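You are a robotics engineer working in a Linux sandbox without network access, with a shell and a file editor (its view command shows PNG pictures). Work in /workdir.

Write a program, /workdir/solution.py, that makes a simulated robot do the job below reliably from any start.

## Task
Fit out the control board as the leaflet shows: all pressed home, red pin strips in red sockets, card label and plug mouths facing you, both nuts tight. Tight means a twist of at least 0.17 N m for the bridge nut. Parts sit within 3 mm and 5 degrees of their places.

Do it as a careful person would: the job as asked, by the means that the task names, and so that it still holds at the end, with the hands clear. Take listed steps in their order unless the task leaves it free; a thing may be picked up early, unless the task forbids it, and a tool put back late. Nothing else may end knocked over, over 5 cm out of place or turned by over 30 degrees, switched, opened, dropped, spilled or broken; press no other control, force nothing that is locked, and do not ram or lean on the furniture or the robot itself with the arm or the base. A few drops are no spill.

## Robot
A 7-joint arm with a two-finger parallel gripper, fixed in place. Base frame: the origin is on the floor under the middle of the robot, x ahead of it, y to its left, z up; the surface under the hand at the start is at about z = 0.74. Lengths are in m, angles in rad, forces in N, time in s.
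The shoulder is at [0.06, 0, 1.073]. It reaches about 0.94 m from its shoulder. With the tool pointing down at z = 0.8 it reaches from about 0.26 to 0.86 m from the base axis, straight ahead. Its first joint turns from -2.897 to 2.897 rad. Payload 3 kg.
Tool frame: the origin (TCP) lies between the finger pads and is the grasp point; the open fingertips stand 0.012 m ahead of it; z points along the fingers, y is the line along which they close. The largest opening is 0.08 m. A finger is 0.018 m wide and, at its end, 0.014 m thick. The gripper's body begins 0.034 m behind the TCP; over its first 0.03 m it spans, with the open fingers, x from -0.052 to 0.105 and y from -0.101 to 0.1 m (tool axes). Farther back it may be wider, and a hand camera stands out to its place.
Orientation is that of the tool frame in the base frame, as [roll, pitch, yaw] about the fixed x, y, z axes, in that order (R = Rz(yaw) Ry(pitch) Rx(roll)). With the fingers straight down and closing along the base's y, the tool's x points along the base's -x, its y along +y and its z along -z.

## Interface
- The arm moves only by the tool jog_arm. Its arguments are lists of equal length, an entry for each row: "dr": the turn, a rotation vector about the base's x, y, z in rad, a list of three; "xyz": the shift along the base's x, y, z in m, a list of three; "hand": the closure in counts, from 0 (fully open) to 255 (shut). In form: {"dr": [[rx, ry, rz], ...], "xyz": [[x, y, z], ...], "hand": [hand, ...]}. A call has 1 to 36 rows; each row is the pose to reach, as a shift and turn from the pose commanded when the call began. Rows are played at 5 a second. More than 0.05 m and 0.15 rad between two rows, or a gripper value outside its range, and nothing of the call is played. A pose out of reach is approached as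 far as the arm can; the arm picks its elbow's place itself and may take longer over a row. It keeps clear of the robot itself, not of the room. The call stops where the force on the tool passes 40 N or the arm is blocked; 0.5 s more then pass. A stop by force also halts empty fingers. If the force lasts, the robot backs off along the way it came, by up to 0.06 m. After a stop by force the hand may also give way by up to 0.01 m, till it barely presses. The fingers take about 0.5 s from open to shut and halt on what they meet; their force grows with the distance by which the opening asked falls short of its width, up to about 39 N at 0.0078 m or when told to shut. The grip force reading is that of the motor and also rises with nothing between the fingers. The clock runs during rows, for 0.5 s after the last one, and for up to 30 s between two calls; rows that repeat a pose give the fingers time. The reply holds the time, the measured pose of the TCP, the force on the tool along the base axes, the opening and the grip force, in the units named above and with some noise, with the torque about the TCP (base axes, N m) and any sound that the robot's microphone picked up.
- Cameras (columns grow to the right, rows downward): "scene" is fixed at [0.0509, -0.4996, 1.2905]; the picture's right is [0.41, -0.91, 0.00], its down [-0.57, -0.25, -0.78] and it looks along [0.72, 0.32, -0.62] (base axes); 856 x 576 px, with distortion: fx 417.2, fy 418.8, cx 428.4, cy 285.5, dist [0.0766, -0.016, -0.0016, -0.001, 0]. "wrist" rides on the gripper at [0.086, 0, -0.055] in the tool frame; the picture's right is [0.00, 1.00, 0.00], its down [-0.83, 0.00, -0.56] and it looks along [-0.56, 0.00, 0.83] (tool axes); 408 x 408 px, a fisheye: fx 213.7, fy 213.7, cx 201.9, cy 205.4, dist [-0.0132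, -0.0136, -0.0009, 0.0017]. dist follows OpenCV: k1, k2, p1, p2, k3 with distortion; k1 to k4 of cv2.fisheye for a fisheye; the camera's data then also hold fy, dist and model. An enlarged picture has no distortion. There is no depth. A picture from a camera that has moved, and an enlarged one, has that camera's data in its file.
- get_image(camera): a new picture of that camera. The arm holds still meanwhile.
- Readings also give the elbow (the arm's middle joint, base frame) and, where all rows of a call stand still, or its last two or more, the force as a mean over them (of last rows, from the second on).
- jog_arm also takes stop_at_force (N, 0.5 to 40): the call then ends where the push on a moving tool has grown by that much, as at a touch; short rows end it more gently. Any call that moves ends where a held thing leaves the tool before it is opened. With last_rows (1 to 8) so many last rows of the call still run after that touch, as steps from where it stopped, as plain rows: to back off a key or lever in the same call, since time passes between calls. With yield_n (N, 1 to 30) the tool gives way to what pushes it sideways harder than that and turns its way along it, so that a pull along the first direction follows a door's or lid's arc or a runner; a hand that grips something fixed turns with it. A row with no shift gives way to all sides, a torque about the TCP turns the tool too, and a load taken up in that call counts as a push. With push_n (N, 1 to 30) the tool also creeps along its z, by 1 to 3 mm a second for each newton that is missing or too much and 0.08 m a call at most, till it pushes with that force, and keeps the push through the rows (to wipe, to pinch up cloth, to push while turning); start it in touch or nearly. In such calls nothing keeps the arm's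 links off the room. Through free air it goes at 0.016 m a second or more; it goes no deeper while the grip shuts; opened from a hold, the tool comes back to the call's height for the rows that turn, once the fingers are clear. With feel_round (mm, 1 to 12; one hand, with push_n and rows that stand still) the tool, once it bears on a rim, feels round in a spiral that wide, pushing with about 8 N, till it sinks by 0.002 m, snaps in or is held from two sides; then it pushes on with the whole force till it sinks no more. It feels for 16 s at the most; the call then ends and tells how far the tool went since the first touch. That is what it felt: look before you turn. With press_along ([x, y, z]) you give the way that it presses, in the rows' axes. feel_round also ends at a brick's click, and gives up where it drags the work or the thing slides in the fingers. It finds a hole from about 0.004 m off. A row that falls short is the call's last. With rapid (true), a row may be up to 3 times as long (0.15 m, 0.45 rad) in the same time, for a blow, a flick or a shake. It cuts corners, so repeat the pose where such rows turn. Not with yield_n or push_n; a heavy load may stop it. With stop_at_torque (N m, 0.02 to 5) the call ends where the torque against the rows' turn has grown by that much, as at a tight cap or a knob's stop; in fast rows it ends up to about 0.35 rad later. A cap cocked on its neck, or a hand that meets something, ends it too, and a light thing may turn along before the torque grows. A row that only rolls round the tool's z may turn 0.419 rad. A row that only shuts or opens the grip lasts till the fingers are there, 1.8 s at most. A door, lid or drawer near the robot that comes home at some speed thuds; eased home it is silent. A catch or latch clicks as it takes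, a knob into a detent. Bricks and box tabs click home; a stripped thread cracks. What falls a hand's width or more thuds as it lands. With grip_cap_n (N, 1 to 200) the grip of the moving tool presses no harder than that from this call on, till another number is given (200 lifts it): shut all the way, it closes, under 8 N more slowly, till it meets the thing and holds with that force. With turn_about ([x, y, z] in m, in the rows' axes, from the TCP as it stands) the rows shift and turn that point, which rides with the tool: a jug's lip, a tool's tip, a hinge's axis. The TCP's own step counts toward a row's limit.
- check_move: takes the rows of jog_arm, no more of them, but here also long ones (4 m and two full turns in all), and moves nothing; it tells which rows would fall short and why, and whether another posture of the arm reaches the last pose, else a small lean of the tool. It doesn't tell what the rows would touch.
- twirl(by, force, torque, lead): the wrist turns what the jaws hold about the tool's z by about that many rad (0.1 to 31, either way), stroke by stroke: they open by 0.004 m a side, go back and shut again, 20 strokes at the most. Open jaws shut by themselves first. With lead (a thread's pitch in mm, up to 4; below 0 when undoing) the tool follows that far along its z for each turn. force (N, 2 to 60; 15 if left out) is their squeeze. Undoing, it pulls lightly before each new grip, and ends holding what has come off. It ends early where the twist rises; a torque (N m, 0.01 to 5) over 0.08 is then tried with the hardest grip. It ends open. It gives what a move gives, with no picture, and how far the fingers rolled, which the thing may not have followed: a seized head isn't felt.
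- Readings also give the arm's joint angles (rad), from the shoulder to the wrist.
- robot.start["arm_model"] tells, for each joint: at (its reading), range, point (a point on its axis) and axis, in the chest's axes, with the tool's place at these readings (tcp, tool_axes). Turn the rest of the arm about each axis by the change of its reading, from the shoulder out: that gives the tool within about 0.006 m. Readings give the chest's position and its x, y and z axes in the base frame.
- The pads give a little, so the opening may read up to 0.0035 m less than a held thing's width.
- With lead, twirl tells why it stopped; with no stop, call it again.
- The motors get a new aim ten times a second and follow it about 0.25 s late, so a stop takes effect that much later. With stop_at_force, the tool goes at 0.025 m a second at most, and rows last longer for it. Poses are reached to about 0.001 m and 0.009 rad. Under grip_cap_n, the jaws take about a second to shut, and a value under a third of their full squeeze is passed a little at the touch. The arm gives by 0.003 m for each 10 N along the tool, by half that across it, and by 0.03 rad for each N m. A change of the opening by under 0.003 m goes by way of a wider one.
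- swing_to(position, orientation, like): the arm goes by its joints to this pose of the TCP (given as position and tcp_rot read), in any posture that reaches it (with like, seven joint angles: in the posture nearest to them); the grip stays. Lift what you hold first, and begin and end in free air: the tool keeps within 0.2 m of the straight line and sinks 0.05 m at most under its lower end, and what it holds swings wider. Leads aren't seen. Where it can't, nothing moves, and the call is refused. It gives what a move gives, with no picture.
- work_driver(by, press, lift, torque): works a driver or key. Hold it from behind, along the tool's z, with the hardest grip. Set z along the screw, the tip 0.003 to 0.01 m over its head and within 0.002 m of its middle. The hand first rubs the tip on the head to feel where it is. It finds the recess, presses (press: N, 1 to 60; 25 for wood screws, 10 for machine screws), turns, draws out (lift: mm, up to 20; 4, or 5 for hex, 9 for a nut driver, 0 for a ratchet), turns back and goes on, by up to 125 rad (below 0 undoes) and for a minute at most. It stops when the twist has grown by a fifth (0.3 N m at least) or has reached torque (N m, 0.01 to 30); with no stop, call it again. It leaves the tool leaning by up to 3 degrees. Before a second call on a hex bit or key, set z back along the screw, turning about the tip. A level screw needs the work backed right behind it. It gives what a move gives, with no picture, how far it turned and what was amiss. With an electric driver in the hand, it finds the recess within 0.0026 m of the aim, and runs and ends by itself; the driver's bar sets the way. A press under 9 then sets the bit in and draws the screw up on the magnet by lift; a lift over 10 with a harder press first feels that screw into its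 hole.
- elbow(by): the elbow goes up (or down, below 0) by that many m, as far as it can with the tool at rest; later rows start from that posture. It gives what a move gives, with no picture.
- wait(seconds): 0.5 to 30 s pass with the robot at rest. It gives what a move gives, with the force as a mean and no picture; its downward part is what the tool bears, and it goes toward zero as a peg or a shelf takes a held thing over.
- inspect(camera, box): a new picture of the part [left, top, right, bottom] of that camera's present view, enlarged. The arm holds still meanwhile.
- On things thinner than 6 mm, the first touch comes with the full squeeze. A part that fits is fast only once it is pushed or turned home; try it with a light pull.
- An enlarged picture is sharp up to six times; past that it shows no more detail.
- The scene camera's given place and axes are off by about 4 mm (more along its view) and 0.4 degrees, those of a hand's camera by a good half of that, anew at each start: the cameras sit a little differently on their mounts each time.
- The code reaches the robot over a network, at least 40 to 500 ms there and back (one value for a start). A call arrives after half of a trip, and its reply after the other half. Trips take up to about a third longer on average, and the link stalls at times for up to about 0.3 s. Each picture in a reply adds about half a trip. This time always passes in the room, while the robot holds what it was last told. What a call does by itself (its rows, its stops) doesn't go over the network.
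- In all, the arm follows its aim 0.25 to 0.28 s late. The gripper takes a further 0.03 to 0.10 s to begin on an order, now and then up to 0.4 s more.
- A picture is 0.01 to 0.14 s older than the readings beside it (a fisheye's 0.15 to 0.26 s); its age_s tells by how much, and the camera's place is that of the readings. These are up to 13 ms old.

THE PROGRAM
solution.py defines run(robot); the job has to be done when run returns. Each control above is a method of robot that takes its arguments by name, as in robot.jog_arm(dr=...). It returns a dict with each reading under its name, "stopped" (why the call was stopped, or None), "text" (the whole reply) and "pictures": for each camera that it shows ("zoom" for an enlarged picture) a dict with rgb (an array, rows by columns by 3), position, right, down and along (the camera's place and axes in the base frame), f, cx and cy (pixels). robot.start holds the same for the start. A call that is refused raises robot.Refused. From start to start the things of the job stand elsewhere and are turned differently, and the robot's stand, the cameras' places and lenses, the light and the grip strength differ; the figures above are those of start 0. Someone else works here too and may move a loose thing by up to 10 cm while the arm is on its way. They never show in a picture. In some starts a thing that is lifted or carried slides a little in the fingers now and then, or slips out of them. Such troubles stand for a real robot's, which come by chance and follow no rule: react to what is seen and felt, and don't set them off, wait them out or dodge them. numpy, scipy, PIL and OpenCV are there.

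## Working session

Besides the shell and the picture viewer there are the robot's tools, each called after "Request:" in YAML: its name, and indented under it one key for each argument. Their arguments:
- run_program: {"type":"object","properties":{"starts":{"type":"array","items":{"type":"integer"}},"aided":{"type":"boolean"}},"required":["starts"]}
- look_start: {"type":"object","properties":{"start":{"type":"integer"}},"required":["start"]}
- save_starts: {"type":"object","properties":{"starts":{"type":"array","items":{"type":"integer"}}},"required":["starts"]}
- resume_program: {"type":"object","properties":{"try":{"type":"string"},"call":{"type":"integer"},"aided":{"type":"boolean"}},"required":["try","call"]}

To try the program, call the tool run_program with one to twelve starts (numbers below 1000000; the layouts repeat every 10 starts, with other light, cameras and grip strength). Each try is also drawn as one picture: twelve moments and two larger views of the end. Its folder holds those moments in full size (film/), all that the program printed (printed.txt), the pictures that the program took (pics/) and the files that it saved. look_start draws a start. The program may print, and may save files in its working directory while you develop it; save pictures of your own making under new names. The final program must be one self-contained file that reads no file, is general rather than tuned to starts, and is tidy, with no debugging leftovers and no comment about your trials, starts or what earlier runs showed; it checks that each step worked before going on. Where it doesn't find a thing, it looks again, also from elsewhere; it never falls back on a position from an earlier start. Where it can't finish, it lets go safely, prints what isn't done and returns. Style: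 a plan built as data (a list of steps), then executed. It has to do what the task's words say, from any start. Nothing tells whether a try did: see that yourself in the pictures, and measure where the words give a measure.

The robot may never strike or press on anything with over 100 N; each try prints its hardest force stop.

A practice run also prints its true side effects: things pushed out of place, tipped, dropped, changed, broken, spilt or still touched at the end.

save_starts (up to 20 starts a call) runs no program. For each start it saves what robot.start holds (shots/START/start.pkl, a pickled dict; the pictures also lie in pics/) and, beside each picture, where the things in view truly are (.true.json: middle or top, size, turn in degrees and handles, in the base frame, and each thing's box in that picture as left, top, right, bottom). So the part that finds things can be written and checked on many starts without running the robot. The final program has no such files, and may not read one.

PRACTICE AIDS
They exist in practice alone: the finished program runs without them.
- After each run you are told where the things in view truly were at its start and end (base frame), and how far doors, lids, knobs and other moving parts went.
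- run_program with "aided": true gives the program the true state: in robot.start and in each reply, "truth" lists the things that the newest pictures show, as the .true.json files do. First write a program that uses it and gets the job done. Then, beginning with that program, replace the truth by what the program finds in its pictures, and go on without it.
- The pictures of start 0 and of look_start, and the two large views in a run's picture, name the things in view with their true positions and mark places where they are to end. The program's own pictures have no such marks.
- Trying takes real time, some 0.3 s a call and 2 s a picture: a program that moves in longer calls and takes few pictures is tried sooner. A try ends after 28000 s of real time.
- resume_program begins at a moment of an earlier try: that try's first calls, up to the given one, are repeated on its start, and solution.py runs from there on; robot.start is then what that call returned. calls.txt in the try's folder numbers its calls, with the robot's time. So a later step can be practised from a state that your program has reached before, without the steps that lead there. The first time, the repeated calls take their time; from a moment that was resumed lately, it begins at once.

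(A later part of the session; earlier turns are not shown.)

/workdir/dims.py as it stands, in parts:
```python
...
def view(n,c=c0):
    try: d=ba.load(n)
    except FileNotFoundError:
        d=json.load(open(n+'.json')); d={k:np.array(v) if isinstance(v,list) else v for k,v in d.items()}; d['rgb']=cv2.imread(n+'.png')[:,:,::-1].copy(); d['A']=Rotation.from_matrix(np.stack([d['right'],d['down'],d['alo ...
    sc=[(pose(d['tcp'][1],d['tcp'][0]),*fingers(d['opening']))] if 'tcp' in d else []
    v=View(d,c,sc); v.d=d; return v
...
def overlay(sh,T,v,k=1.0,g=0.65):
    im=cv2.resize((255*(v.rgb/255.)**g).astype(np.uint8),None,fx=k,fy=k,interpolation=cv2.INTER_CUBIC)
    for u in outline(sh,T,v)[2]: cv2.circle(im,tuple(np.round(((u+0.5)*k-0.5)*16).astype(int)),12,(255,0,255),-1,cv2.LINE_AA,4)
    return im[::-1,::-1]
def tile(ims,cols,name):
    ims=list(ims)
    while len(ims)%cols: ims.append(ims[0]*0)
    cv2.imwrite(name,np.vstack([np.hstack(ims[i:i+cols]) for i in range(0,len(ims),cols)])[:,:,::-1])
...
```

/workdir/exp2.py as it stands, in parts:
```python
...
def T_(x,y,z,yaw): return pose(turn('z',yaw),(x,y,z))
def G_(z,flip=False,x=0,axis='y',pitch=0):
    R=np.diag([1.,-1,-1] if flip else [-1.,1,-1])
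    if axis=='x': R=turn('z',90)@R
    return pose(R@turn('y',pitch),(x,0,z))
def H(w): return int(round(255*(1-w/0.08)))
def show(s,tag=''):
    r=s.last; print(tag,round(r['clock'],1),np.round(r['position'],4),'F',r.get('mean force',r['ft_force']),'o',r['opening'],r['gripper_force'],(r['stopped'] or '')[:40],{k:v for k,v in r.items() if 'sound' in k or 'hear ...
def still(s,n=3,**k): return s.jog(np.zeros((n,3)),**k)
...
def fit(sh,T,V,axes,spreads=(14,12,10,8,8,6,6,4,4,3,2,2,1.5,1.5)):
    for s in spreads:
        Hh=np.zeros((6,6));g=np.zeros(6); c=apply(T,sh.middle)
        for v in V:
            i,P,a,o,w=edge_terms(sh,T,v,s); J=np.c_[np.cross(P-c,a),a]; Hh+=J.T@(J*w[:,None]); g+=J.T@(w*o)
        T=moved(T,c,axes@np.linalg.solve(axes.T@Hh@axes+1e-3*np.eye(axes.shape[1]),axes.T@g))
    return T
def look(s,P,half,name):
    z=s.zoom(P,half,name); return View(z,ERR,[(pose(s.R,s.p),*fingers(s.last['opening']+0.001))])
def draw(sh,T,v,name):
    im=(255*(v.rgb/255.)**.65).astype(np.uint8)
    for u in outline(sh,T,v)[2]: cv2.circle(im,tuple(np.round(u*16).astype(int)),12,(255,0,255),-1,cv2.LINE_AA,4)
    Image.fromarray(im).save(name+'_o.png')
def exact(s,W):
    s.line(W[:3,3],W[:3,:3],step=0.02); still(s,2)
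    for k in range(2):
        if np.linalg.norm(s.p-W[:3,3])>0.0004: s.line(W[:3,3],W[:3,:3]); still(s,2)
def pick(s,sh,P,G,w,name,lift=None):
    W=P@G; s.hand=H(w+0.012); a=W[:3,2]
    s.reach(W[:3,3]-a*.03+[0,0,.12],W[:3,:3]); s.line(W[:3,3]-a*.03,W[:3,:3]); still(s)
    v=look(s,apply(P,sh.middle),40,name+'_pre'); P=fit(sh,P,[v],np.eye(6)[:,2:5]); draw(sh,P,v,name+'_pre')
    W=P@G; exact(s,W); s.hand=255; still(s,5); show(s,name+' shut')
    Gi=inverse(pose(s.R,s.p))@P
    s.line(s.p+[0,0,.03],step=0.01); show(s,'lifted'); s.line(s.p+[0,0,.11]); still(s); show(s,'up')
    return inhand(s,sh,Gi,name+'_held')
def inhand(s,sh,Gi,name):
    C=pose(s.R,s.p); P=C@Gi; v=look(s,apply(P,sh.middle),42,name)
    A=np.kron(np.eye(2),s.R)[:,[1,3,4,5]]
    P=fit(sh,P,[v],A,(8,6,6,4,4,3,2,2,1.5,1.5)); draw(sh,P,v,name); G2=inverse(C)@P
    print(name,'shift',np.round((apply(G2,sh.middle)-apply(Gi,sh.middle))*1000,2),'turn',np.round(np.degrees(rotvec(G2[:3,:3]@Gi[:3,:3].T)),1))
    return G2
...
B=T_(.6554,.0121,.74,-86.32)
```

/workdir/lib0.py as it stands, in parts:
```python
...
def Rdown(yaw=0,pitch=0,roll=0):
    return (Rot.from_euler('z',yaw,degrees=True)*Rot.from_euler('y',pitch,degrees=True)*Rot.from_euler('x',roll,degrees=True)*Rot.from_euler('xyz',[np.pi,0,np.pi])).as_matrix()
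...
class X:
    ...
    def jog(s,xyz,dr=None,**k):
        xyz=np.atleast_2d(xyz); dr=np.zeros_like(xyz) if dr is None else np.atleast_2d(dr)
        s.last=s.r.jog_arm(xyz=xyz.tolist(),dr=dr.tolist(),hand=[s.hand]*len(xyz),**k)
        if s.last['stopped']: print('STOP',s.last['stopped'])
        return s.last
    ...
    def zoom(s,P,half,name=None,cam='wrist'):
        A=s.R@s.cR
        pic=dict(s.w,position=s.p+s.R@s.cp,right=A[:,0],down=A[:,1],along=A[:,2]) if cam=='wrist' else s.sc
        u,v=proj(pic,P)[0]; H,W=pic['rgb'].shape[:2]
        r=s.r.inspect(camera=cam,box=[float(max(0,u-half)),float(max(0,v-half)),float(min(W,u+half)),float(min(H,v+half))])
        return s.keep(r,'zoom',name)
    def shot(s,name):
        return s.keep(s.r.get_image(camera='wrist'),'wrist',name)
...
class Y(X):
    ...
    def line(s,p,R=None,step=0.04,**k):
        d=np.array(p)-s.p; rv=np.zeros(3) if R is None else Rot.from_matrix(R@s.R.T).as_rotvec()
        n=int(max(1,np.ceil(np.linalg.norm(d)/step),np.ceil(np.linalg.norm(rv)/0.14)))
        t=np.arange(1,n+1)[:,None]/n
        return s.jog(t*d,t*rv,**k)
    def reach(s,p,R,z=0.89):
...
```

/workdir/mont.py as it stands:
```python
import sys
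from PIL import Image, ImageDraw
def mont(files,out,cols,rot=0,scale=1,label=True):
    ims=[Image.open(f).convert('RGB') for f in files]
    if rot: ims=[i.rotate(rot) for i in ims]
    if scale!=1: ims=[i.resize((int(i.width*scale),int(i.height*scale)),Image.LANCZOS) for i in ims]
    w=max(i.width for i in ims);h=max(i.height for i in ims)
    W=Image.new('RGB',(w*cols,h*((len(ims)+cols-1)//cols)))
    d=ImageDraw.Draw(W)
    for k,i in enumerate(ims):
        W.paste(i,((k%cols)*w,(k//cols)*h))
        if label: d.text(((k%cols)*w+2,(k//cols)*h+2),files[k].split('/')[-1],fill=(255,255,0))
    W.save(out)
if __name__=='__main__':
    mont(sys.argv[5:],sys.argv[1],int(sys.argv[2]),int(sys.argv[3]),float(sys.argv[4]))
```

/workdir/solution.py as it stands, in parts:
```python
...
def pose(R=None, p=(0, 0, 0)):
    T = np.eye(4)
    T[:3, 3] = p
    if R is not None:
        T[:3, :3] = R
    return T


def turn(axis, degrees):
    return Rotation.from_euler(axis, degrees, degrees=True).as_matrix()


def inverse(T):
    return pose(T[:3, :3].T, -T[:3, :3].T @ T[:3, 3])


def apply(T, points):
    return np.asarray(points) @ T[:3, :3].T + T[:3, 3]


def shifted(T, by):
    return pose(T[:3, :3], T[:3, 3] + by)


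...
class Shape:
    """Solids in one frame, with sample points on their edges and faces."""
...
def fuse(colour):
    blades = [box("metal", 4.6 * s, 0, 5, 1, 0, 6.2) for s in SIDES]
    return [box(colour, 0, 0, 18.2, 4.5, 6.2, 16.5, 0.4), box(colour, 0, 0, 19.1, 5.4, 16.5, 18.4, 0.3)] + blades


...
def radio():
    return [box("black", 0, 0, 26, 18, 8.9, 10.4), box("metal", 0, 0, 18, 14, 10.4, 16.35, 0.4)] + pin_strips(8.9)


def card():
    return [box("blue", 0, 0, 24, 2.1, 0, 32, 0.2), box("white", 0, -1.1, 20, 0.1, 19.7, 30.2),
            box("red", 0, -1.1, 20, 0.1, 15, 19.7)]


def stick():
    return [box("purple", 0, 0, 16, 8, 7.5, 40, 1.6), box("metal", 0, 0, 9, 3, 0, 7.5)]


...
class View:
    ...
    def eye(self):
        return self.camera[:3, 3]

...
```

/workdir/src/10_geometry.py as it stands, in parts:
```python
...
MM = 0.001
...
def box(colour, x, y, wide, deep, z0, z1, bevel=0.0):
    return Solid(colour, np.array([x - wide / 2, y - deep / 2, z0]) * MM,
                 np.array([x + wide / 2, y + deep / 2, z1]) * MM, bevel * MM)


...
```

```bash
cd /workdir && cat > exp2c.py <<'EOF'
def tilt(s,name):
    z=s.shot(None); print([ (t['centre'],t['yaw'],t['tilt'],t['foot_top_z']) for t in z['truth'] if name in t['name'] and np.hypot(*(np.array(t['centre'])-s.p)[:2])<.03 or 'board' in t['name']])
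def run(robot):
    st=dict(robot.start); st['pictures']=dict(wrist=robot.get_image(camera='wrist')['pictures']['wrist'],scene=robot.get_image(camera='scene')['pictures']['scene'])
    print(list(robot.start)); robot.start.update(st)
    s=Y(robot) if 'arm_model' in st else X(robot); s.hand=255
    show(s,'begin')
    still(s,10,push_n=6,yield_n=1); show(s,'p6'); print(s.last['tcp_rot'],s.last['text'][-300:] if s.last['stopped'] else '')
    still(s,12,push_n=18,yield_n=1); show(s,'p18'); print(s.last['tcp_rot'],s.last['moment']); tilt(s,'plug')
    still(s); show(s,'still')
    still(s,8,push_n=2,yield_n=1); show(s,'p2'); print(s.last['tcp_rot'],s.last['moment']); tilt(s,'plug')
    still(s); show(s,'still')
    s.hand=H(.021); still(s,4); show(s,'open'); tilt(s,'plug')
    s.line(s.p+[0,0,.03]); tilt(s,'plug')
    s.hand=255; still(s,4); s.jog([[0,0,-.01],[0,0,-.02]],stop_at_force=4); show(s,'touch')
    still(s,8,push_n=20,yield_n=1); show(s,'p20'); print(s.last['tcp_rot'],s.last['moment']); tilt(s,'plug')
    s.jog([[0,0,.01],[0,0,.02]]); show(s,'up'); tilt(s,'plug')
EOF
cat kin.py lib0.py src/10*.py src/20*.py src/30*.py exp2.py exp2c.py > solution.py
```

```text
(no output)
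```

Request:
resume_program:
  try: "010_start0"
  call: 105
  aided: true

```text
start 0: the program ran to its end; ended at 171 s after 19 calls; force stops 0; side effects: none; picture: runs/011_start0/film.png
truly, at the start (base frame, m): control board middle [0.656, 0.012, 0.77], turned -86.0 degrees; fan bridge middle [0.581, 0.283, 0.761], turned -90.0 degrees; blue stepper driver middle [0.41, 0.199, 0.751], turned -41.0 degrees; blue stepper driver middle [0.881, 0.336, 0.751], turned 78.0 degrees; blue stepper driver middle [0.473, 0.019, 0.751], turned 152.0 degrees; blue stepper driver middle [0.634, 0.207, 0.755], turned 162.0 degrees; gold stepper driver middle [0.433, 0.237, 0.751], turned 89.0 degrees; gold stepper driver middle [0.865, 0.287, 0.751], turned -120.0 degrees; red fuse middle [0.48, -0.031, 0.742], turned 152.0 degrees; blue fuse middle [0.734, -0.468, 0.742], turned -102.0 degrees; yellow fuse middle [0.723, -0.147, 0.742], turned 52.0 degrees; terminal plug middle [0.549, -0.486, 0.751], turned 134.0 degrees; terminal plug middle [0.851, -0.255, 0.751], turned 130.0 degrees; terminal plug middle [0.556, -0.205, 0.755], turned 89.0 degrees; plug-in relay middle [0.441, -0.206, 0.755], turned 69.0 degrees; radio module middle [0.523, 0.099, 0.748], turned -159.0 degrees
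truly, at the end (base frame, m): control board middle [0.656, 0.012, 0.77], turned -86.0 degrees; fan bridge middle [0.581, 0.283, 0.761], turned -90.0 degrees; blue stepper driver middle [0.41, 0.199, 0.751], turned -41.0 degrees; blue stepper driver middle [0.691, 0.089, 0.766], turned -86.0 degrees; blue stepper driver middle [0.634, 0.207, 0.755], turned 162.0 degrees; gold stepper driver middle [0.433, 0.237, 0.751], turned 89.0 degrees; red fuse middle [0.48, -0.031, 0.742], turned 152.0 degrees; blue fuse middle [0.734, -0.468, 0.742], turned -102.0 degrees; yellow fuse middle [0.723, -0.147, 0.742], turned 52.0 degrees; terminal plug middle [0.549, -0.486, 0.751], turned 134.0 degrees; terminal plug middle [0.851, -0.255, 0.751], turned 130.0 degrees; terminal plug middle [0.604, 0.099, 0.764], turned -86.0 degrees; plug-in relay middle [0.441, -0.206, 0.755], turned 69.0 degrees; radio module middle [0.523, 0.099, 0.748], turned -159.0 degrees; memory card middle [0.582, -0.317, 0.76], turned -90.0 degrees; memory stick middle [0.581, -0.375, 0.764], turned -90.0 degrees
['stopped', 'text', 'clock', 'position', 'tcp_rot', 'ft_force', 'mean force', 'moment', 'opening', 'gripper_force', 'joint angles', 'elbow', "joints allow a turn about the tool's z of", 'chest position', 'chest axes', 'truth', 'pictures', 'arm_model']
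begin 146.8 [0.6033 0.0985 0.7848] F [0.05, 0.08, -0.48] o 0.012 38.8  
p6 150.3 [0.6038 0.0985 0.7818] F [-0.77, -0.35, 4.94] o 0.012 39.5  
[3.14, -0.023, 1.637] 
p18 153.4 [0.6037 0.0981 0.7755] F [-1.21, -1.09, 14.96] o 0.012 38.9  {'heard': 'snap'}
[3.129, -0.021, 1.646] [-0.06, -0.03, 0.02]
[([0.656, 0.012, 0.77], -86.0, 0, [0.74, 0.8]), ([0.604, 0.099, 0.764], -86.0, 1, [0.753, 0.776])]
still 155.2 [0.6037 0.0981 0.7755] F [0.25, -0.02, 17.79] o 0.012 38.9  
p2 157.6 [0.6039 0.0982 0.7755] F [2.33, 0.14, 3.93] o 0.012 38.8  
[3.14, -0.015, 1.644] [-0.01, 0.01, 0.0]
[([0.656, 0.012, 0.77], -86.0, 0, [0.74, 0.8]), ([0.604, 0.099, 0.764], -86.0, 1, [0.753, 0.776])]
still 159.4 [0.6039 0.0982 0.7755] F [0.16, -0.14, 2.88] o 0.012 39.5  
open 161.2 [0.6039 0.0982 0.7746] F [0.08, -0.08, 0.46] o 0.0211 0.0  
[([0.656, 0.012, 0.77], -86.0, 0, [0.74, 0.8]), ([0.604, 0.099, 0.764], -86.0, 0, [0.753, 0.776])]
[([0.656, 0.012, 0.77], -86.0, 0, [0.74, 0.8]), ([0.604, 0.099, 0.764], -86.0, 0, [0.753, 0.776])]
STOP stopped in row 2: the force on the tool changed by as much as was asked; the commanded pose now lies on the row's line, as far along as the tool got
touch 166.6 [0.6039 0.0978 0.7884] F [-1.1, 0.4, 1.1] o 0.0 28.6 stopped in row 2: the force on the tool  
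p20 168.9 [0.6036 0.0976 0.788 ] F [-2.21, -1.05, 17.67] o 0.0 28.3  
[3.131, -0.016, 1.644] [-0.04, 0.05, -0.02]
[([0.656, 0.012, 0.77], -86.0, 0, [0.74, 0.8]), ([0.604, 0.099, 0.764], -86.0, 1, [0.753, 0.776])]
up 170.4 [0.6003 0.0968 0.7978] F [0.5, 0.7, -0.1] o 0.0 28.5  
[([0.656, 0.012, 0.77], -86.0, 0, [0.74, 0.8]), ([0.604, 0.099, 0.764], -86.0, 0, [0.753, 0.776])]
```

```bash
cd /workdir
cat >> exp2.py <<'EOF'
def tilt(s,name):
    z=s.shot(None); print([ (t['name'],t['centre'],t['yaw'],t['tilt'],t['foot_top_z']) for t in z['truth'] if name in t['name'] and np.hypot(*(np.array(t['centre'])-s.p)[:2])<.05])
def resume(robot):
    robot.start['pictures']=dict(wrist=robot.get_image(camera='wrist')['pictures']['wrist'],scene=robot.get_image(camera='scene')['pictures']['scene'])
    return Y(robot)
def put2(s,sh,Gi,S,name,w,force=18,high=.13):
    W=S@inverse(Gi); D=dict(press_along=[0,0,-1],yield_n=1)
    s.reach(W[:3,3]+[0,0,high],W[:3,:3]); exact(s,shifted(W,[0,0,.005])); inhand(s,sh,Gi,name+'_over'); s.zoom(S[:3,3]+[0,0,.01],30,name+'_scene',cam='scene')
    exact(s,shifted(W,[0,0,.001]))
    for f,n in ((3,10),(force,12),(2,8)):
        still(s,n,push_n=f,**D); show(s,'push%d %.1f'%(f,1000*((pose(s.R,s.p)@Gi)[2,3]-.74)))
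    inhand(s,sh,Gi,name+'_in')
    s.hand=H(w+0.008); still(s,4); s.line(s.p-s.R[:,2]*.03); still(s); tilt(s,'')
    v=look(s,apply(S,sh.middle)-[0,0,.006],45,name+'_after'); P=fit(sh,shifted(S,[0,0,-.006]),[v],np.eye(6)[:,5:]); draw(sh,P,v,name+'_after'); print('sits at',np.round((P[2,3]-.74)*1000,2))
    return P
EOF
cat > exp2c.py <<'EOF'
def run(robot):
    s=resume(robot); s.hand=H(.02)
    for pitch in (50,55,60,65):
        s.reach([.39,-.12,.80],Rdown(-90,pitch)); 
        s.jog([[0,0,-.01*k] for k in range(1,6)],stop_at_force=3); still(s); show(s,'pitch%d'%pitch); print(s.last['moment'],np.round(s.R[:,2],2),'tips would touch at',.7404+.012*np.cos(np.radians(pitch))+.009*np.sin(np.radians(pitch)))
        s.line(s.p+[0,0,.04])
        if pitch==55: s.zoom(s.p+[0,0.05,0],80,'side',cam='scene')
    sh=Shape(fuse('red')); P=pose(turn('z',151.8)@turn('x',87.2),(.4762,-.0383,.7425))
    R=Rdown(151.8+90); W=pose(R,[*apply(P,[0,0,.0115])[:2],.7532]); Gi=pick(s,sh,P,inverse(P)@W,.018,'fuse')
    P=pose(turn('z',180)@turn('x',87.2),(.39,-.13,.7428)); W=P@inverse(Gi); s.reach(W[:3,3]+[0,0,.004],W[:3,:3]); s.jog([[0,0,-.003],[0,0,-.006]],stop_at_force=2); show(s,'down')
    s.hand=H(.028); still(s,4); s.line(s.p+[0,0,.03])
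EOF
cat kin.py lib0.py src/10*.py src/20*.py src/30*.py exp2.py exp2c.py > solution.py
```

```text
(no output)
```

Request:
resume_program:
  try: "010_start0"
  call: 212
  aided: true

```text
start 0: the program ran to its end; ended at 364 s after 48 calls; force stops 0; side effects: none; picture: runs/012_start0/film.png
truly, at the start (base frame, m): control board middle [0.656, 0.012, 0.77], turned -86.0 degrees; fan bridge middle [0.581, 0.283, 0.761], turned -90.0 degrees; blue stepper driver middle [0.41, 0.199, 0.751], turned -41.0 degrees; blue stepper driver middle [0.881, 0.336, 0.751], turned 78.0 degrees; blue stepper driver middle [0.473, 0.019, 0.751], turned 152.0 degrees; blue stepper driver middle [0.634, 0.207, 0.755], turned 162.0 degrees; gold stepper driver middle [0.433, 0.237, 0.751], turned 89.0 degrees; gold stepper driver middle [0.865, 0.287, 0.751], turned -120.0 degrees; red fuse middle [0.48, -0.031, 0.742], turned 152.0 degrees; blue fuse middle [0.734, -0.468, 0.742], turned -102.0 degrees; yellow fuse middle [0.723, -0.147, 0.742], turned 52.0 degrees; terminal plug middle [0.549, -0.486, 0.751], turned 134.0 degrees; terminal plug middle [0.851, -0.255, 0.751], turned 130.0 degrees; terminal plug middle [0.556, -0.205, 0.755], turned 89.0 degrees; plug-in relay middle [0.441, -0.206, 0.755], turned 69.0 degrees; radio module middle [0.523, 0.099, 0.748], turned -159.0 degrees
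truly, at the end (base frame, m): control board middle [0.656, 0.012, 0.77], turned -86.0 degrees; blue stepper driver middle [0.41, 0.199, 0.751], turned -41.0 degrees; blue stepper driver middle [0.691, 0.089, 0.766], turned -86.0 degrees; gold stepper driver middle [0.865, 0.287, 0.751], turned -120.0 degrees; red fuse middle [0.391, -0.12, 0.742], turned -179.0 degrees; blue fuse middle [0.734, -0.468, 0.742], turned -102.0 degrees; yellow fuse middle [0.723, -0.147, 0.742], turned 52.0 degrees; terminal plug middle [0.549, -0.486, 0.751], turned 134.0 degrees; terminal plug middle [0.851, -0.255, 0.751], turned 130.0 degrees; plug-in relay middle [0.613, -0.007, 0.768], turned -86.0 degrees; memory card middle [0.582, -0.317, 0.76], turned -90.0 degrees; memory stick middle [0.581, -0.375, 0.764], turned -90.0 degrees; bridge nut middle [0.535, -0.111, 0.746], turned -21.0 degrees; bridge nut middle [0.486, -0.221, 0.746], turned 159.0 degrees; control board fittings tray middle [0.651, -0.287, 0.748], turned -90.0 degrees
STOP stopped in row 5: the force on the tool changed by as much as was asked; the commanded pose now lies on the row's line, as far along as the tool got
pitch50 304.0 [ 0.3899 -0.1209  0.7549] F [-0.14, -0.51, 0.15] o 0.02 0.1  
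[0.01, 0.0, 0.0] [-0.    0.77 -0.64] tips would touch at 0.7550078513043093
STOP stopped in row 5: the force on the tool changed by as much as was asked; the commanded pose now lies on the row's line, as far along as the tool got
pitch55 313.4 [ 0.3896 -0.1193  0.7566] F [-0.2, -0.15, 0.45] o 0.02 0.0  
[0.01, -0.01, -0.04] [-0.    0.82 -0.58] tips would touch at 0.7546552856348134
STOP stopped in row 5: the force on the tool changed by as much as was asked; the commanded pose now lies on the row's line, as far along as the tool got
pitch60 323.5 [ 0.3896 -0.1201  0.7626] F [-0.06, 0.23, 0.16] o 0.02 0.1  
[0.0, 0.01, 0.02] [-0.    0.87 -0.5 ] tips would touch at 0.7541942286340599
STOP stopped in row 4: the force on the tool changed by as much as was asked; the commanded pose now lies on the row's line, as far along as the tool got
pitch65 332.5 [ 0.39   -0.1198  0.7683] F [-0.19, -0.03, 0.07] o 0.02 0.1  
[-0.04, 0.03, -0.03] [-0.    0.91 -0.42] tips would touch at 0.7536281892242181
fuse shut 350.7 [ 0.4809 -0.0277  0.7536] F [0.23, -0.06, 0.05] o 0.0181 38.8  
lifted 352.2 [ 0.4806 -0.0273  0.7825] F [-0.5, -0.1, -0.2] o 0.0181 39.4  
up 355.0 [ 0.4803 -0.0285  0.8933] F [0.12, 0.13, 0.12] o 0.0181 39.1  
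fuse_held shift [-2.03 -0.92  1.01] turn [ 0.  -0.5  0. ]
STOP stopped in row 2: the force on the tool changed by as much as was asked; the commanded pose now lies on the row's line, as far along as the tool got
down 361.0 [ 0.3907 -0.1169  0.7535] F [-0.1, -0.5, -0.1] o 0.0181 38.8 stopped in row 2: the force on the tool
```

```bash
cd /workdir
ls runs/006_start4/*.png; cat > /tmp/h.py <<'EOF'
import sys; sys.path.insert(0,'/workdir')
exec(open('/workdir/dims.py').read())
def hand(w):
    S=[box('a',0,0,44,204,-100,-34),box('a',-38,0,29,30,-92,-47),box('a',60,0,80,14,-85,-58),box('a',92,0,26,30,-84,-52),box('a',0,0,110,110,-240,-100)]
    for s in(-1,1): S+=[box('a',0,s*(w/2+7),18,14,-6,12),box('a',0,s*(w/2+16),21,16,-18,-6),box('a',0,s*(w/2+17),21,30,-34,-18)]
    return S
ims=[]
for n in ['runs/012_start0/side','runs/009_start0/over_scene']+[f[:-4] for f in sorted(glob.glob('runs/006_start4/*.png')) if 'film' not in f]:
    v=view(n,np.zeros(7)); print(n,v.rgb.shape,int(v.f))
    if v.rgb.shape[1]<500: continue
    v.screens=[]; sh=Shape(hand(v.d['opening']*1000),2.5*MM); T=pose(v.d['tcp'][1],v.d['tcp'][0])
    ims.append(overlay(sh,T,v,0.9)[::-1,::-1])
tile(ims[:6],2,'/tmp/a.png')
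EOF
python3 /tmp/h.py
```

```text
runs/006_start4/closed.png
runs/006_start4/closedz.png
runs/006_start4/film.png
runs/006_start4/fing0.png
runs/006_start4/fing1.png
runs/006_start4/fing2.png
runs/006_start4/fing3.png
runs/006_start4/halfz.png
runs/006_start4/hand0.png
runs/006_start4/hand1.png
runs/006_start4/hand2.png
runs/006_start4/hand3.png
runs/006_start4/hand4.png
runs/006_start4/hand5.png
runs/006_start4/open.png
runs/012_start0/side (575, 856, 3) 1516
runs/009_start0/over_scene (575, 856, 3) 2524
runs/006_start4/closed (408, 408, 3) 213
runs/006_start4/closedz (408, 408, 3) 1042
runs/006_start4/fing0 (575, 856, 3) 1940
runs/006_start4/fing1 (575, 856, 3) 1940
runs/006_start4/fing2 (575, 856, 3) 1940
runs/006_start4/fing3 (575, 856, 3) 1940
runs/006_start4/halfz (408, 408, 3) 555
runs/006_start4/hand0 (575, 856, 3) 577
runs/006_start4/hand1 (575, 856, 3) 577
runs/006_start4/hand2 (575, 856, 3) 577
runs/006_start4/hand3 (575, 856, 3) 577
runs/006_start4/hand4 (575, 856, 3) 577
runs/006_start4/hand5 (575, 856, 3) 577
runs/006_start4/open (408, 408, 3) 213
```

View /tmp/a.png

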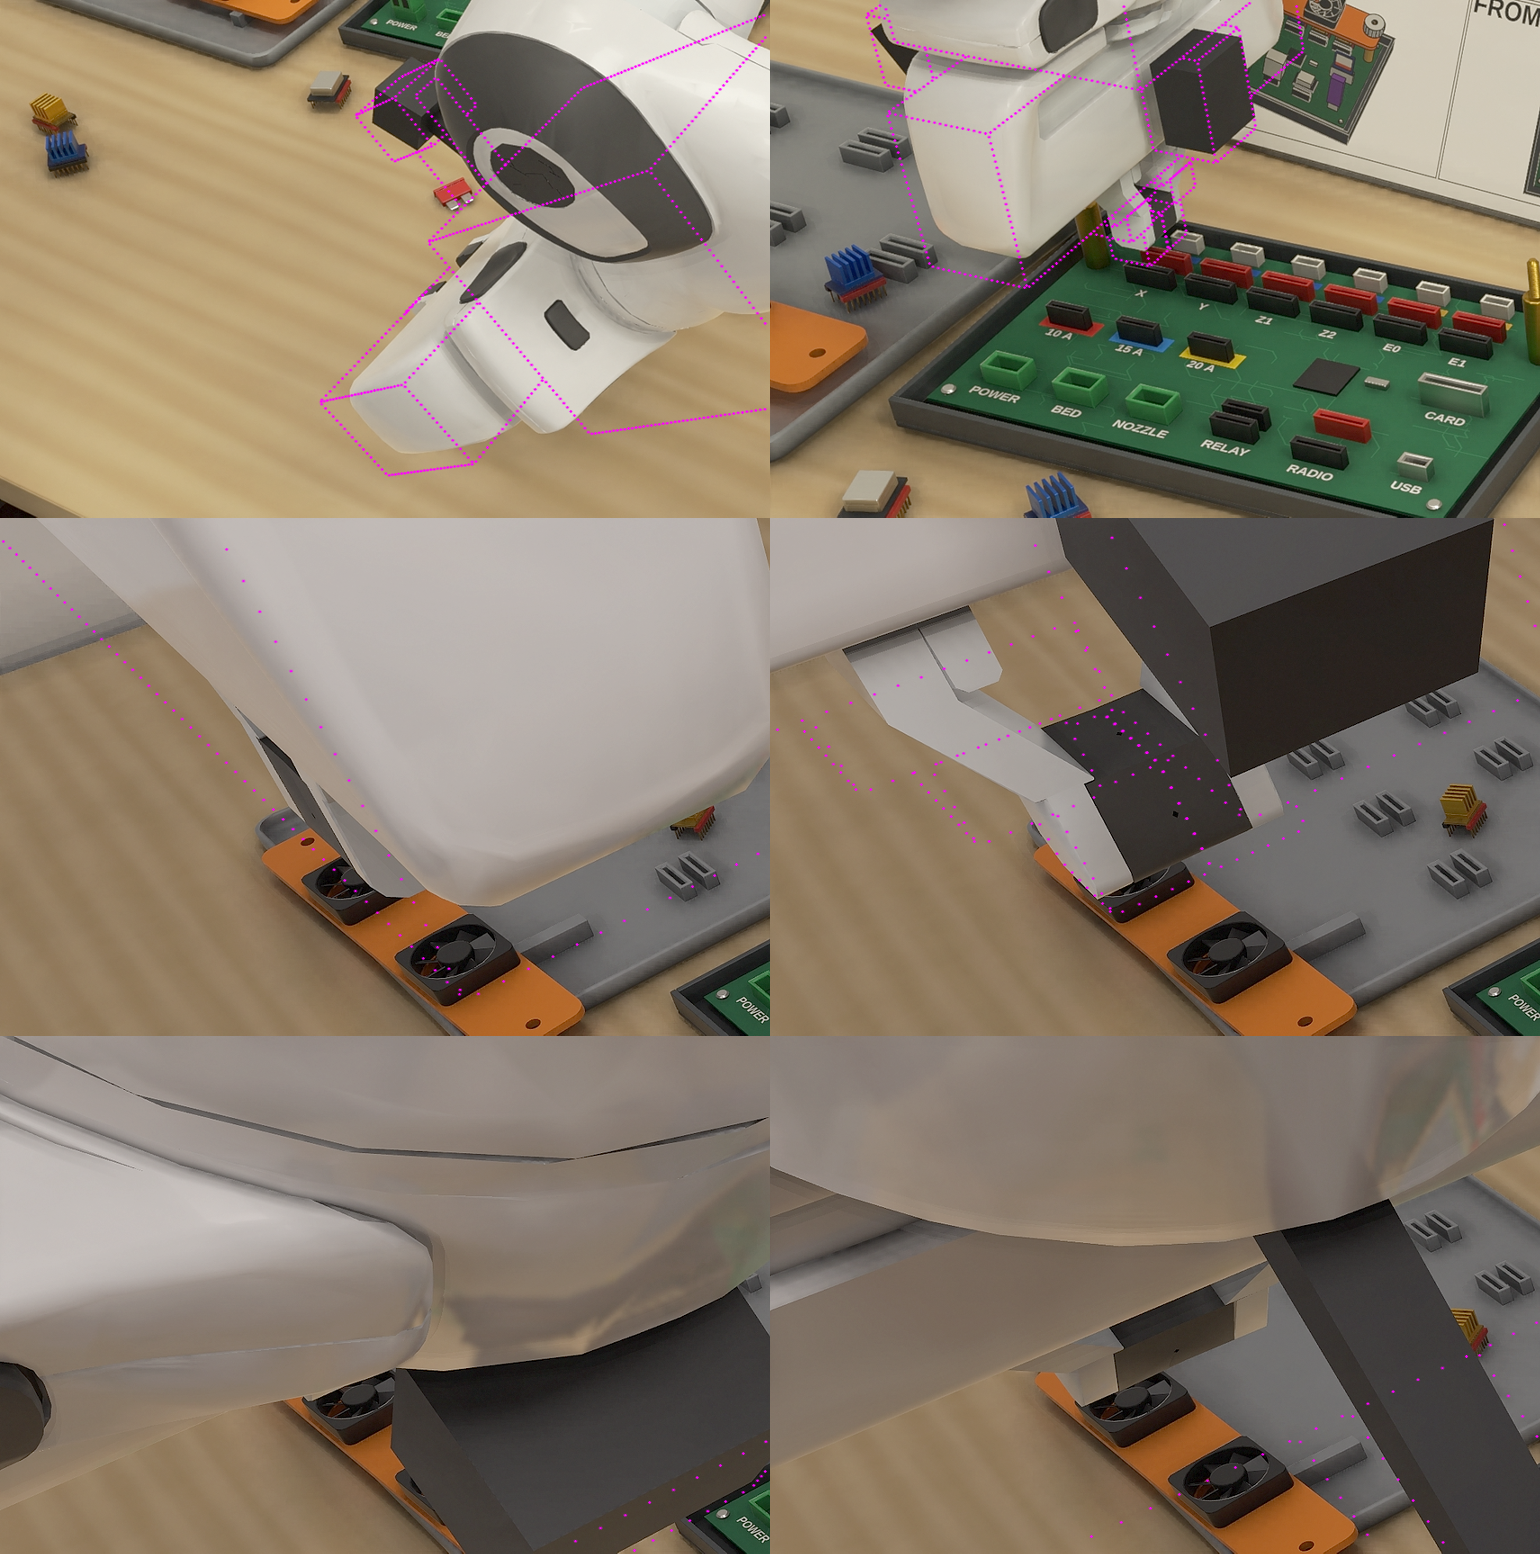

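```bash
cd /workdir && tail -2 runs/012_start0/calls.txt
cat > exp2c.py <<'EOF'
TR=T_(.651,-.2864,.74,-90)
def run(robot):
    s=resume(robot)
    sh=Shape(fuse('red')); P=pose(turn('z',180.7)@turn('x',87.2),(.391,-.1295,.7424))
    R=Rdown(180.7+90,52); low=apply(P,[0,0,.012]); low[2]=.7404+.0008
    W=pose(R,low-R@[-.009,0,.012]); Gi=pick(s,sh,P,inverse(P)@W,.018,'fuse')
    S=TR@T_(-.09,.08,.012,0)
    if (S@inverse(Gi))[0,0]>0: S=S@T_(0,0,0,180)
    print(np.round(S@inverse(Gi),3))
    P=put2(s,sh,Gi,S,'hold',.018,force=4)
    if P[0,1]<0: P=P@T_(0,0,0,180)
    Gi=pick(s,sh,P,G_(.0215),.005,'re')
    put2(s,sh,Gi,B@T_(-.09,-.004,.022,0),'seat',.005)
    sh=Shape(radio()); Gi=pick(s,sh,T_(.523,.0999,.7405,-159.6),G_(.0226),.014,'radio')
    put2(s,sh,Gi,B@T_(.055,-.042,.0217,0),'radio',.014)
    sh=Shape(card()); Gi=pick(s,sh,T_(.5818,-.3165,.7449,-90.5),G_(.032),.002,'card')
    put2(s,sh,Gi,B@T_(.088,-.002,.0249,0),'card',.002)
    sh=Shape(stick()); Gi=pick(s,sh,T_(.581,-.3742,.7441,-90.5),G_(.036),.008,'usb')
    put2(s,sh,Gi,B@T_(.094,-.046,.0205,0),'usb',.008)
EOF
sed -i 's/    return inhand(s,sh,Gi,name+._held.)/    inhand(s,sh,Gi,name+"_held"); Gi[1,3]-=apply(Gi,sh.middle)[1]; return Gi/' exp2.py
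cat kin.py lib0.py src/10*.py src/20*.py src/30*.py exp2.py exp2c.py > solution.py
```

```text
259 362.7 s jog_arm
260 363.7 s jog_arm
```

Request:
resume_program:
  try: "012_start0"
  call: 260
  aided: true

```text
start 0: the program crashed; ended at 420 s after 50 calls; force stops 0; side effects: none; picture: runs/013_start0/film.png
truly, at the start (base frame, m): control board middle [0.656, 0.012, 0.77], turned -86.0 degrees; fan bridge middle [0.581, 0.283, 0.761], turned -90.0 degrees; blue stepper driver middle [0.41, 0.199, 0.751], turned -41.0 degrees; blue stepper driver middle [0.881, 0.336, 0.751], turned 78.0 degrees; blue stepper driver middle [0.473, 0.019, 0.751], turned 152.0 degrees; blue stepper driver middle [0.634, 0.207, 0.755], turned 162.0 degrees; gold stepper driver middle [0.433, 0.237, 0.751], turned 89.0 degrees; gold stepper driver middle [0.865, 0.287, 0.751], turned -120.0 degrees; red fuse middle [0.48, -0.031, 0.742], turned 152.0 degrees; blue fuse middle [0.734, -0.468, 0.742], turned -102.0 degrees; yellow fuse middle [0.723, -0.147, 0.742], turned 52.0 degrees; terminal plug middle [0.549, -0.486, 0.751], turned 134.0 degrees; terminal plug middle [0.851, -0.255, 0.751], turned 130.0 degrees; terminal plug middle [0.556, -0.205, 0.755], turned 89.0 degrees; plug-in relay middle [0.441, -0.206, 0.755], turned 69.0 degrees; radio module middle [0.523, 0.099, 0.748], turned -159.0 degrees
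truly, at the end (base frame, m): control board middle [0.656, 0.012, 0.77], turned -86.0 degrees; fan bridge middle [0.581, 0.283, 0.761], turned -90.0 degrees; blue stepper driver middle [0.41, 0.199, 0.751], turned -41.0 degrees; blue stepper driver middle [0.881, 0.336, 0.751], turned 78.0 degrees; blue stepper driver middle [0.691, 0.089, 0.766], turned -86.0 degrees; blue stepper driver middle [0.634, 0.207, 0.755], turned 162.0 degrees; gold stepper driver middle [0.433, 0.237, 0.751], turned 89.0 degrees; gold stepper driver middle [0.865, 0.287, 0.751], turned -120.0 degrees; red fuse middle [0.698, -0.145, 0.743], turned 149.0 degrees; blue fuse middle [0.734, -0.468, 0.742], turned -102.0 degrees; terminal plug middle [0.549, -0.486, 0.751], turned 134.0 degrees; terminal plug middle [0.604, 0.099, 0.765], turned -86.0 degrees; plug-in relay middle [0.613, -0.007, 0.768], turned -86.0 degrees; radio module middle [0.523, 0.099, 0.748], turned -159.0 degrees; memory card middle [0.633, -0.335, 0.76], turned -94.0 degrees; memory stick middle [0.627, -0.393, 0.764], turned -94.0 degrees
e measured one
STOP stopped in row 2: the arm was blocked (hand on something outside); the commanded pose is now the measured one
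hold_over shift [ 1.5   0.26 -0.98] turn [-0.  -8.3 -0. ]
STOP stopped in row 2: the arm was blocked (hand on something outside); the commanded pose is now the measured one
STOP stopped in row 2: the arm was blocked (hand on something outside); the commanded pose is now the measured one
STOP stopped in row 2: the arm was blocked (hand on something outside); the commanded pose is now the measured one
STOP stopped in row 8: the arm was blocked (hand on something outside); the commanded pose is now the measured one
push3 190.9 409.8 [ 0.7023 -0.1331  0.9411] F [0.1, -0.04, 0.28] o 0.017 39.0 stopped in row 8: the arm was blocked (h 
STOP stopped in row 8: the arm was blocked (hand on something outside); the commanded pose is now the measured one
push4 191.6 412.0 [ 0.7044 -0.1345  0.9416] F [-0.23, -0.19, -0.14] o 0.017 39.3 stopped in row 8: the arm was blocked (h 
push2 192.2 414.4 [ 0.705  -0.1346  0.9421] F [0.07, 0.06, 0.09] o 0.017 38.6  
hold_in shift [ 0.89  0.15 -0.46] turn [ 0.  -8.4 -0. ]
STOP stopped in row 1: the arm was blocked (hand on something outside); the commanded pose is now the measured one
[('red fuse', [0.698, -0.145, 0.743], 149.0, 91, [0.74, 0.745]), ('yellow fuse', [0.71, -0.158, 0.742], 36.0, 87, [0.739, 0.745])]
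Traceback (most recent call last):
  File "solution.py", line 564, in run
    P=put2(s,sh,Gi,S,'hold',.018,force=4)
  File "solution.py", line 553, in put2
    v=look(s,apply(S,sh.middle)-[0,0,.006],45,name+'_after'); P=fit(sh,shifted(S,[0,0,-.006]),[v],np.eye(6)[:,5:]); draw(sh,P,v,name+'_after'); print('sits at',np.round((P[2,3]-.74)*1000,2))
  File "solution.py", line 496, in look
    z=s.zoom(P,half,name); return View(z,ERR,[(pose(s.R,s.p),*fingers(s.last['opening']+0.001))])
  File "solution.py", line 90, in zoom
    r=s.r.inspect(camera=cam,box=[float(max(0,u-half)),float(max(0,v-half)),float(min(W,u+half)),float(min(H,v+half))])
Refused: 422.66237660871036 is not a number from 0 to 408
```

```bash
cd /workdir && cut -c1-200 runs/013_start0/printed.txt | head -40; python3 mont.py /tmp/a.png 5 180 0.75 runs/013_start0/{fuse_pre,fuse_held,hold_over,hold_in,hold_after,re_pre,re_held,seat_over,seat_in,seat_after}_o.png runs/013_start0/{radio,card,usb}_{pre,held,over,in,after}_o.png;  python3 mont.py /tmp/b.png 3 0 0.6 runs/013_start0/*_scene.png
```

```text
fuse shut 379.2 [ 0.3909 -0.1202  0.7552] F [0.07, -0.19, 0.45] o 0.017 38.6  
lifted 380.8 [ 0.3906 -0.1191  0.7856] F [0.4, 0.6, 0.1] o 0.017 39.0  
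up 383.6 [ 0.39   -0.1185  0.8952] F [-0.12, 0.03, -0.05] o 0.017 39.3  
fuse_held shift [ 0.64  0.01 -1.37] turn [-0.  -8.3 -0. ]
[[-0.758 -0.     0.652  0.719]
 [-0.001 -1.    -0.002 -0.196]
 [ 0.652 -0.002  0.758  0.761]
 [ 0.     0.     0.     1.   ]]
split
split
split
split
swing 0.0001 [-0.8   1.19  0.4   1.75  2.36  2.02 -0.15] the arm was blocked (hand on something outside); the commanded pose is now the measured one
STOP stopped in row 2: the arm was blocked (hand on something outside); the commanded pose is now the measured one
STOP stopped in row 2: the arm was blocked (hand on something outside); the commanded pose is now the measured one
STOP stopped in row 2: the arm was blocked (hand on something outside); the commanded pose is now the measured one
hold_over shift [ 1.5   0.26 -0.98] turn [-0.  -8.3 -0. ]
STOP stopped in row 2: the arm was blocked (hand on something outside); the commanded pose is now the measured one
STOP stopped in row 2: the arm was blocked (hand on something outside); the commanded pose is now the measured one
STOP stopped in row 2: the arm was blocked (hand on something outside); the commanded pose is now the measured one
STOP stopped in row 8: the arm was blocked (hand on something outside); the commanded pose is now the measured one
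push3 190.9 409.8 [ 0.7023 -0.1331  0.9411] F [0.1, -0.04, 0.28] o 0.017 39.0 stopped in row 8: the arm was blocked (h 
STOP stopped in row 8: the arm was blocked (hand on something outside); the commanded pose is now the measured one
push4 191.6 412.0 [ 0.7044 -0.1345  0.9416] F [-0.23, -0.19, -0.14] o 0.017 39.3 stopped in row 8: the arm was blocked (h 
push2 192.2 414.4 [ 0.705  -0.1346  0.9421] F [0.07, 0.06, 0.09] o 0.017 38.6  
hold_in shift [ 0.89  0.15 -0.46] turn [ 0.  -8.4 -0. ]
STOP stopped in row 1: the arm was blocked (hand on something outside); the commanded pose is now the measured one
[('red fuse', [0.698, -0.145, 0.743], 149.0, 91, [0.74, 0.745]), ('yellow fuse', [0.71, -0.158, 0.742], 36.0, 87, [0.739, 0.745])]
Traceback (most recent call last):
  File "solution.py", line 564, in run
    P=put2(s,sh,Gi,S,'hold',.018,force=4)
  File "solution.py", line 553, in put2
    v=look(s,apply(S,sh.middle)-[0,0,.006],45,name+'_after'); P=fit(sh,shifted(S,[0,0,-.006]),[v],np.eye(6)[:,5:]); draw(sh,P,v,name+'_after'); print('sits at',np.round((P[2,3]-.74)*1000,2))
  File "solution.py", line 496, in look
    z=s.zoom(P,half,name); return View(z,ERR,[(pose(s.R,s.p),*fingers(s.last['opening']+0.001))])
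  File "solution.py", line 90, in zoomTraceback (most recent call last):
  File "/workdir/mont.py", line 15, in <module>
    mont(sys.argv[5:],sys.argv[1],int(sys.argv[2]),int(sys.argv[3]),float(sys.argv[4]))
    ~~~~^^^^^^^^^^^^^^^^^^^^^^^^^^^^^^^^^^^^^^^^^^^^^^^^^^^^^^^^^^^^^^^^^^^^^^^^^^^^^^^
  File "/workdir/mont.py", line 4, in mont
    ims=[Image.open(f).convert('RGB') for f in files]
         ~~~~~~~~~~^^^
FileNotFoundError: [Errno 2] No such file or directory: 'runs/013_start0/hold_after_o.png'
```

View /tmp/a.png

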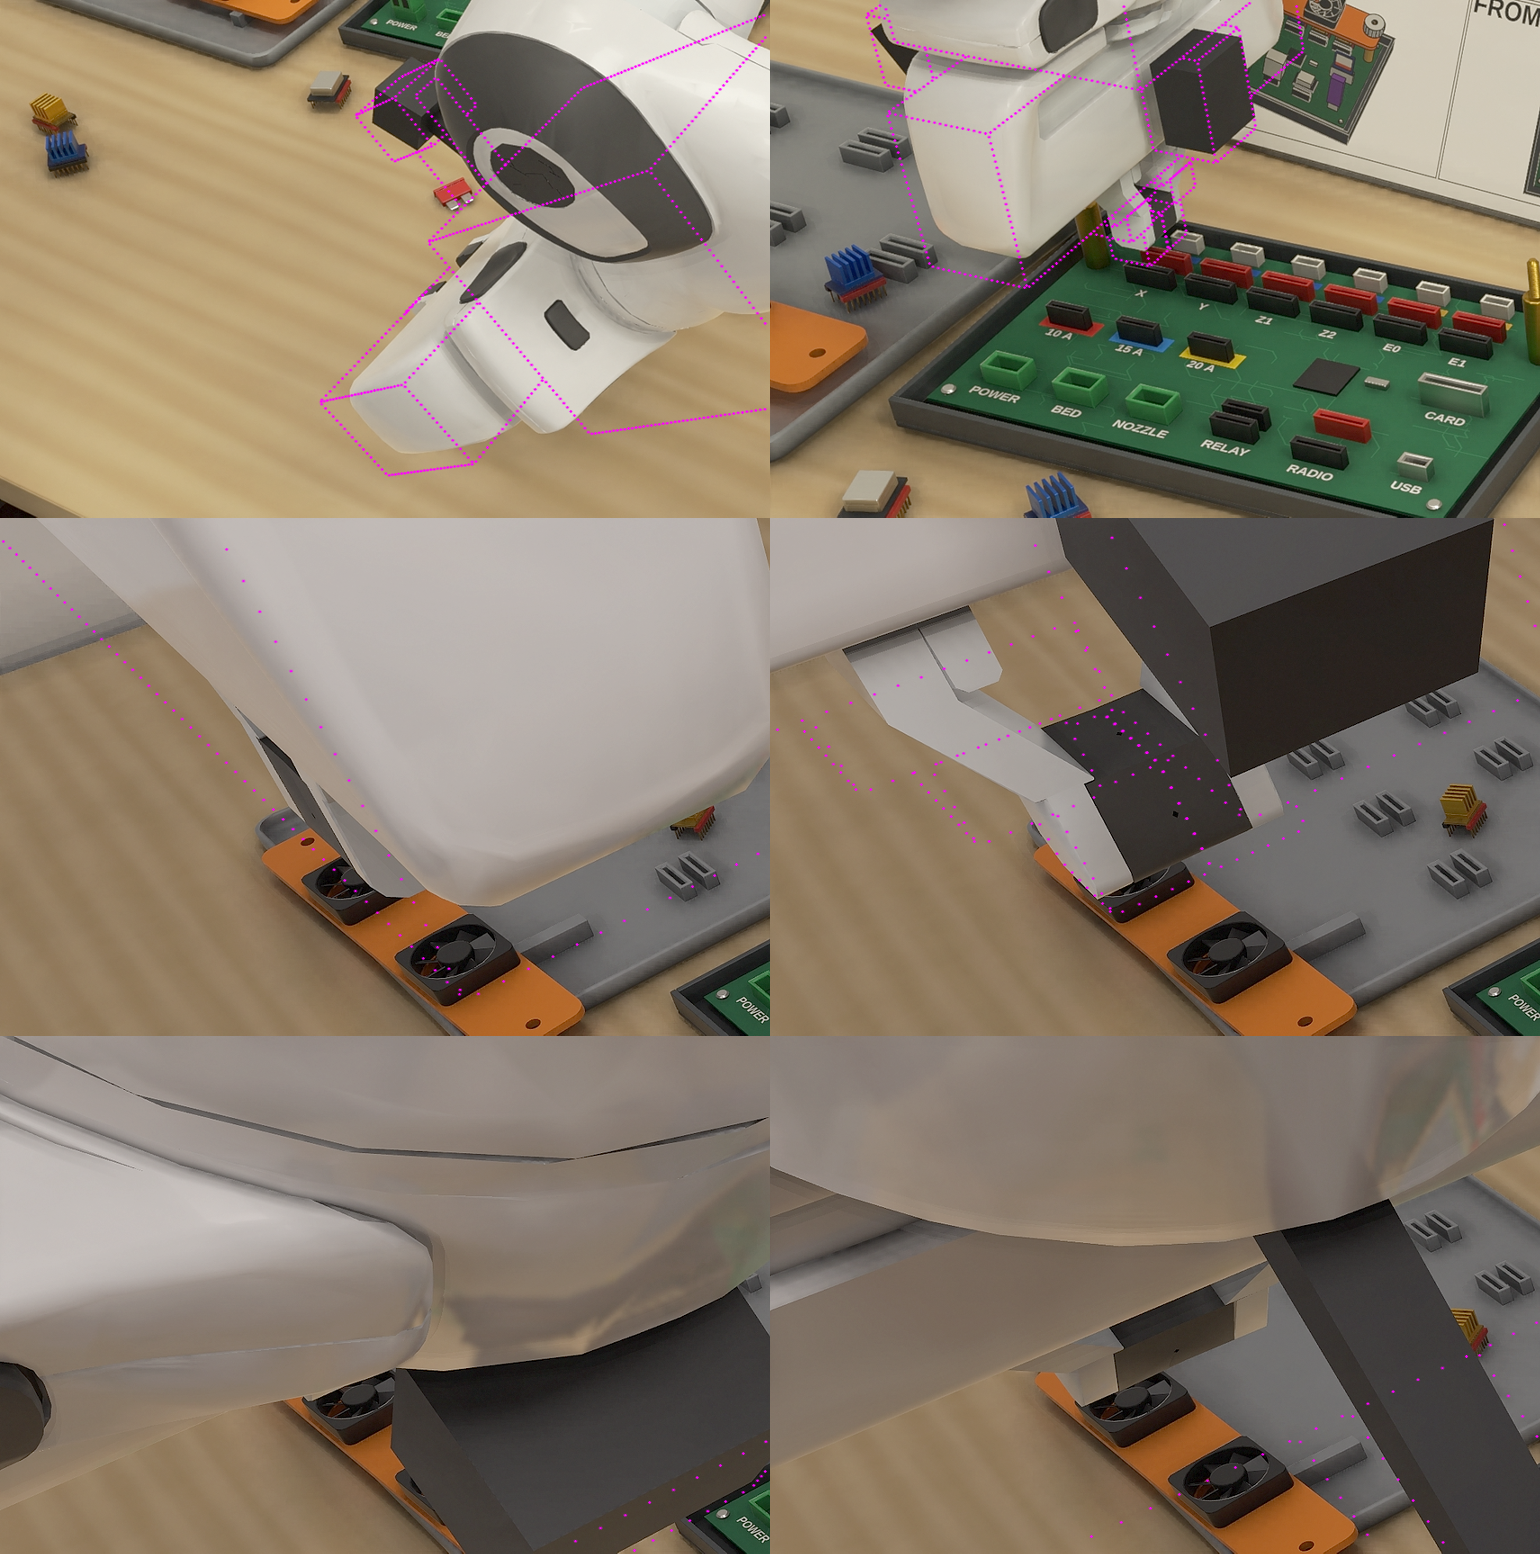

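View /tmp/b.png

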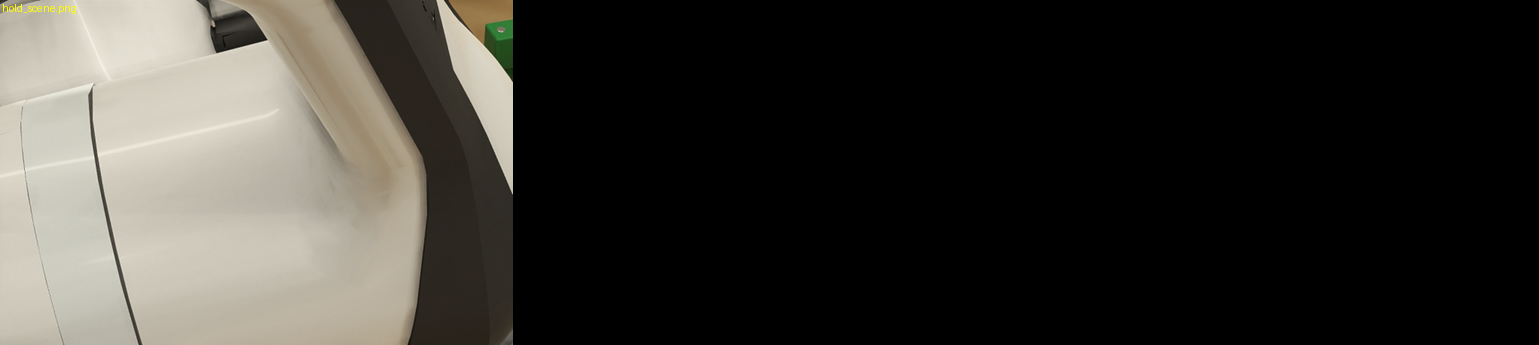

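```bash
cd /workdir && sed -i 's/Rdown(180.7+90,52)/Rdown(90.7,52)/' exp2c.py && sed -i 's/    print(np.round(S@inverse(Gi),3))/    assert (S@inverse(Gi))[2,2]<-.7/' exp2c.py && cat kin.py lib0.py src/10*.py src/20*.py src/30*.py exp2.py exp2c.py > solution.py
```

```text
(no output)
```

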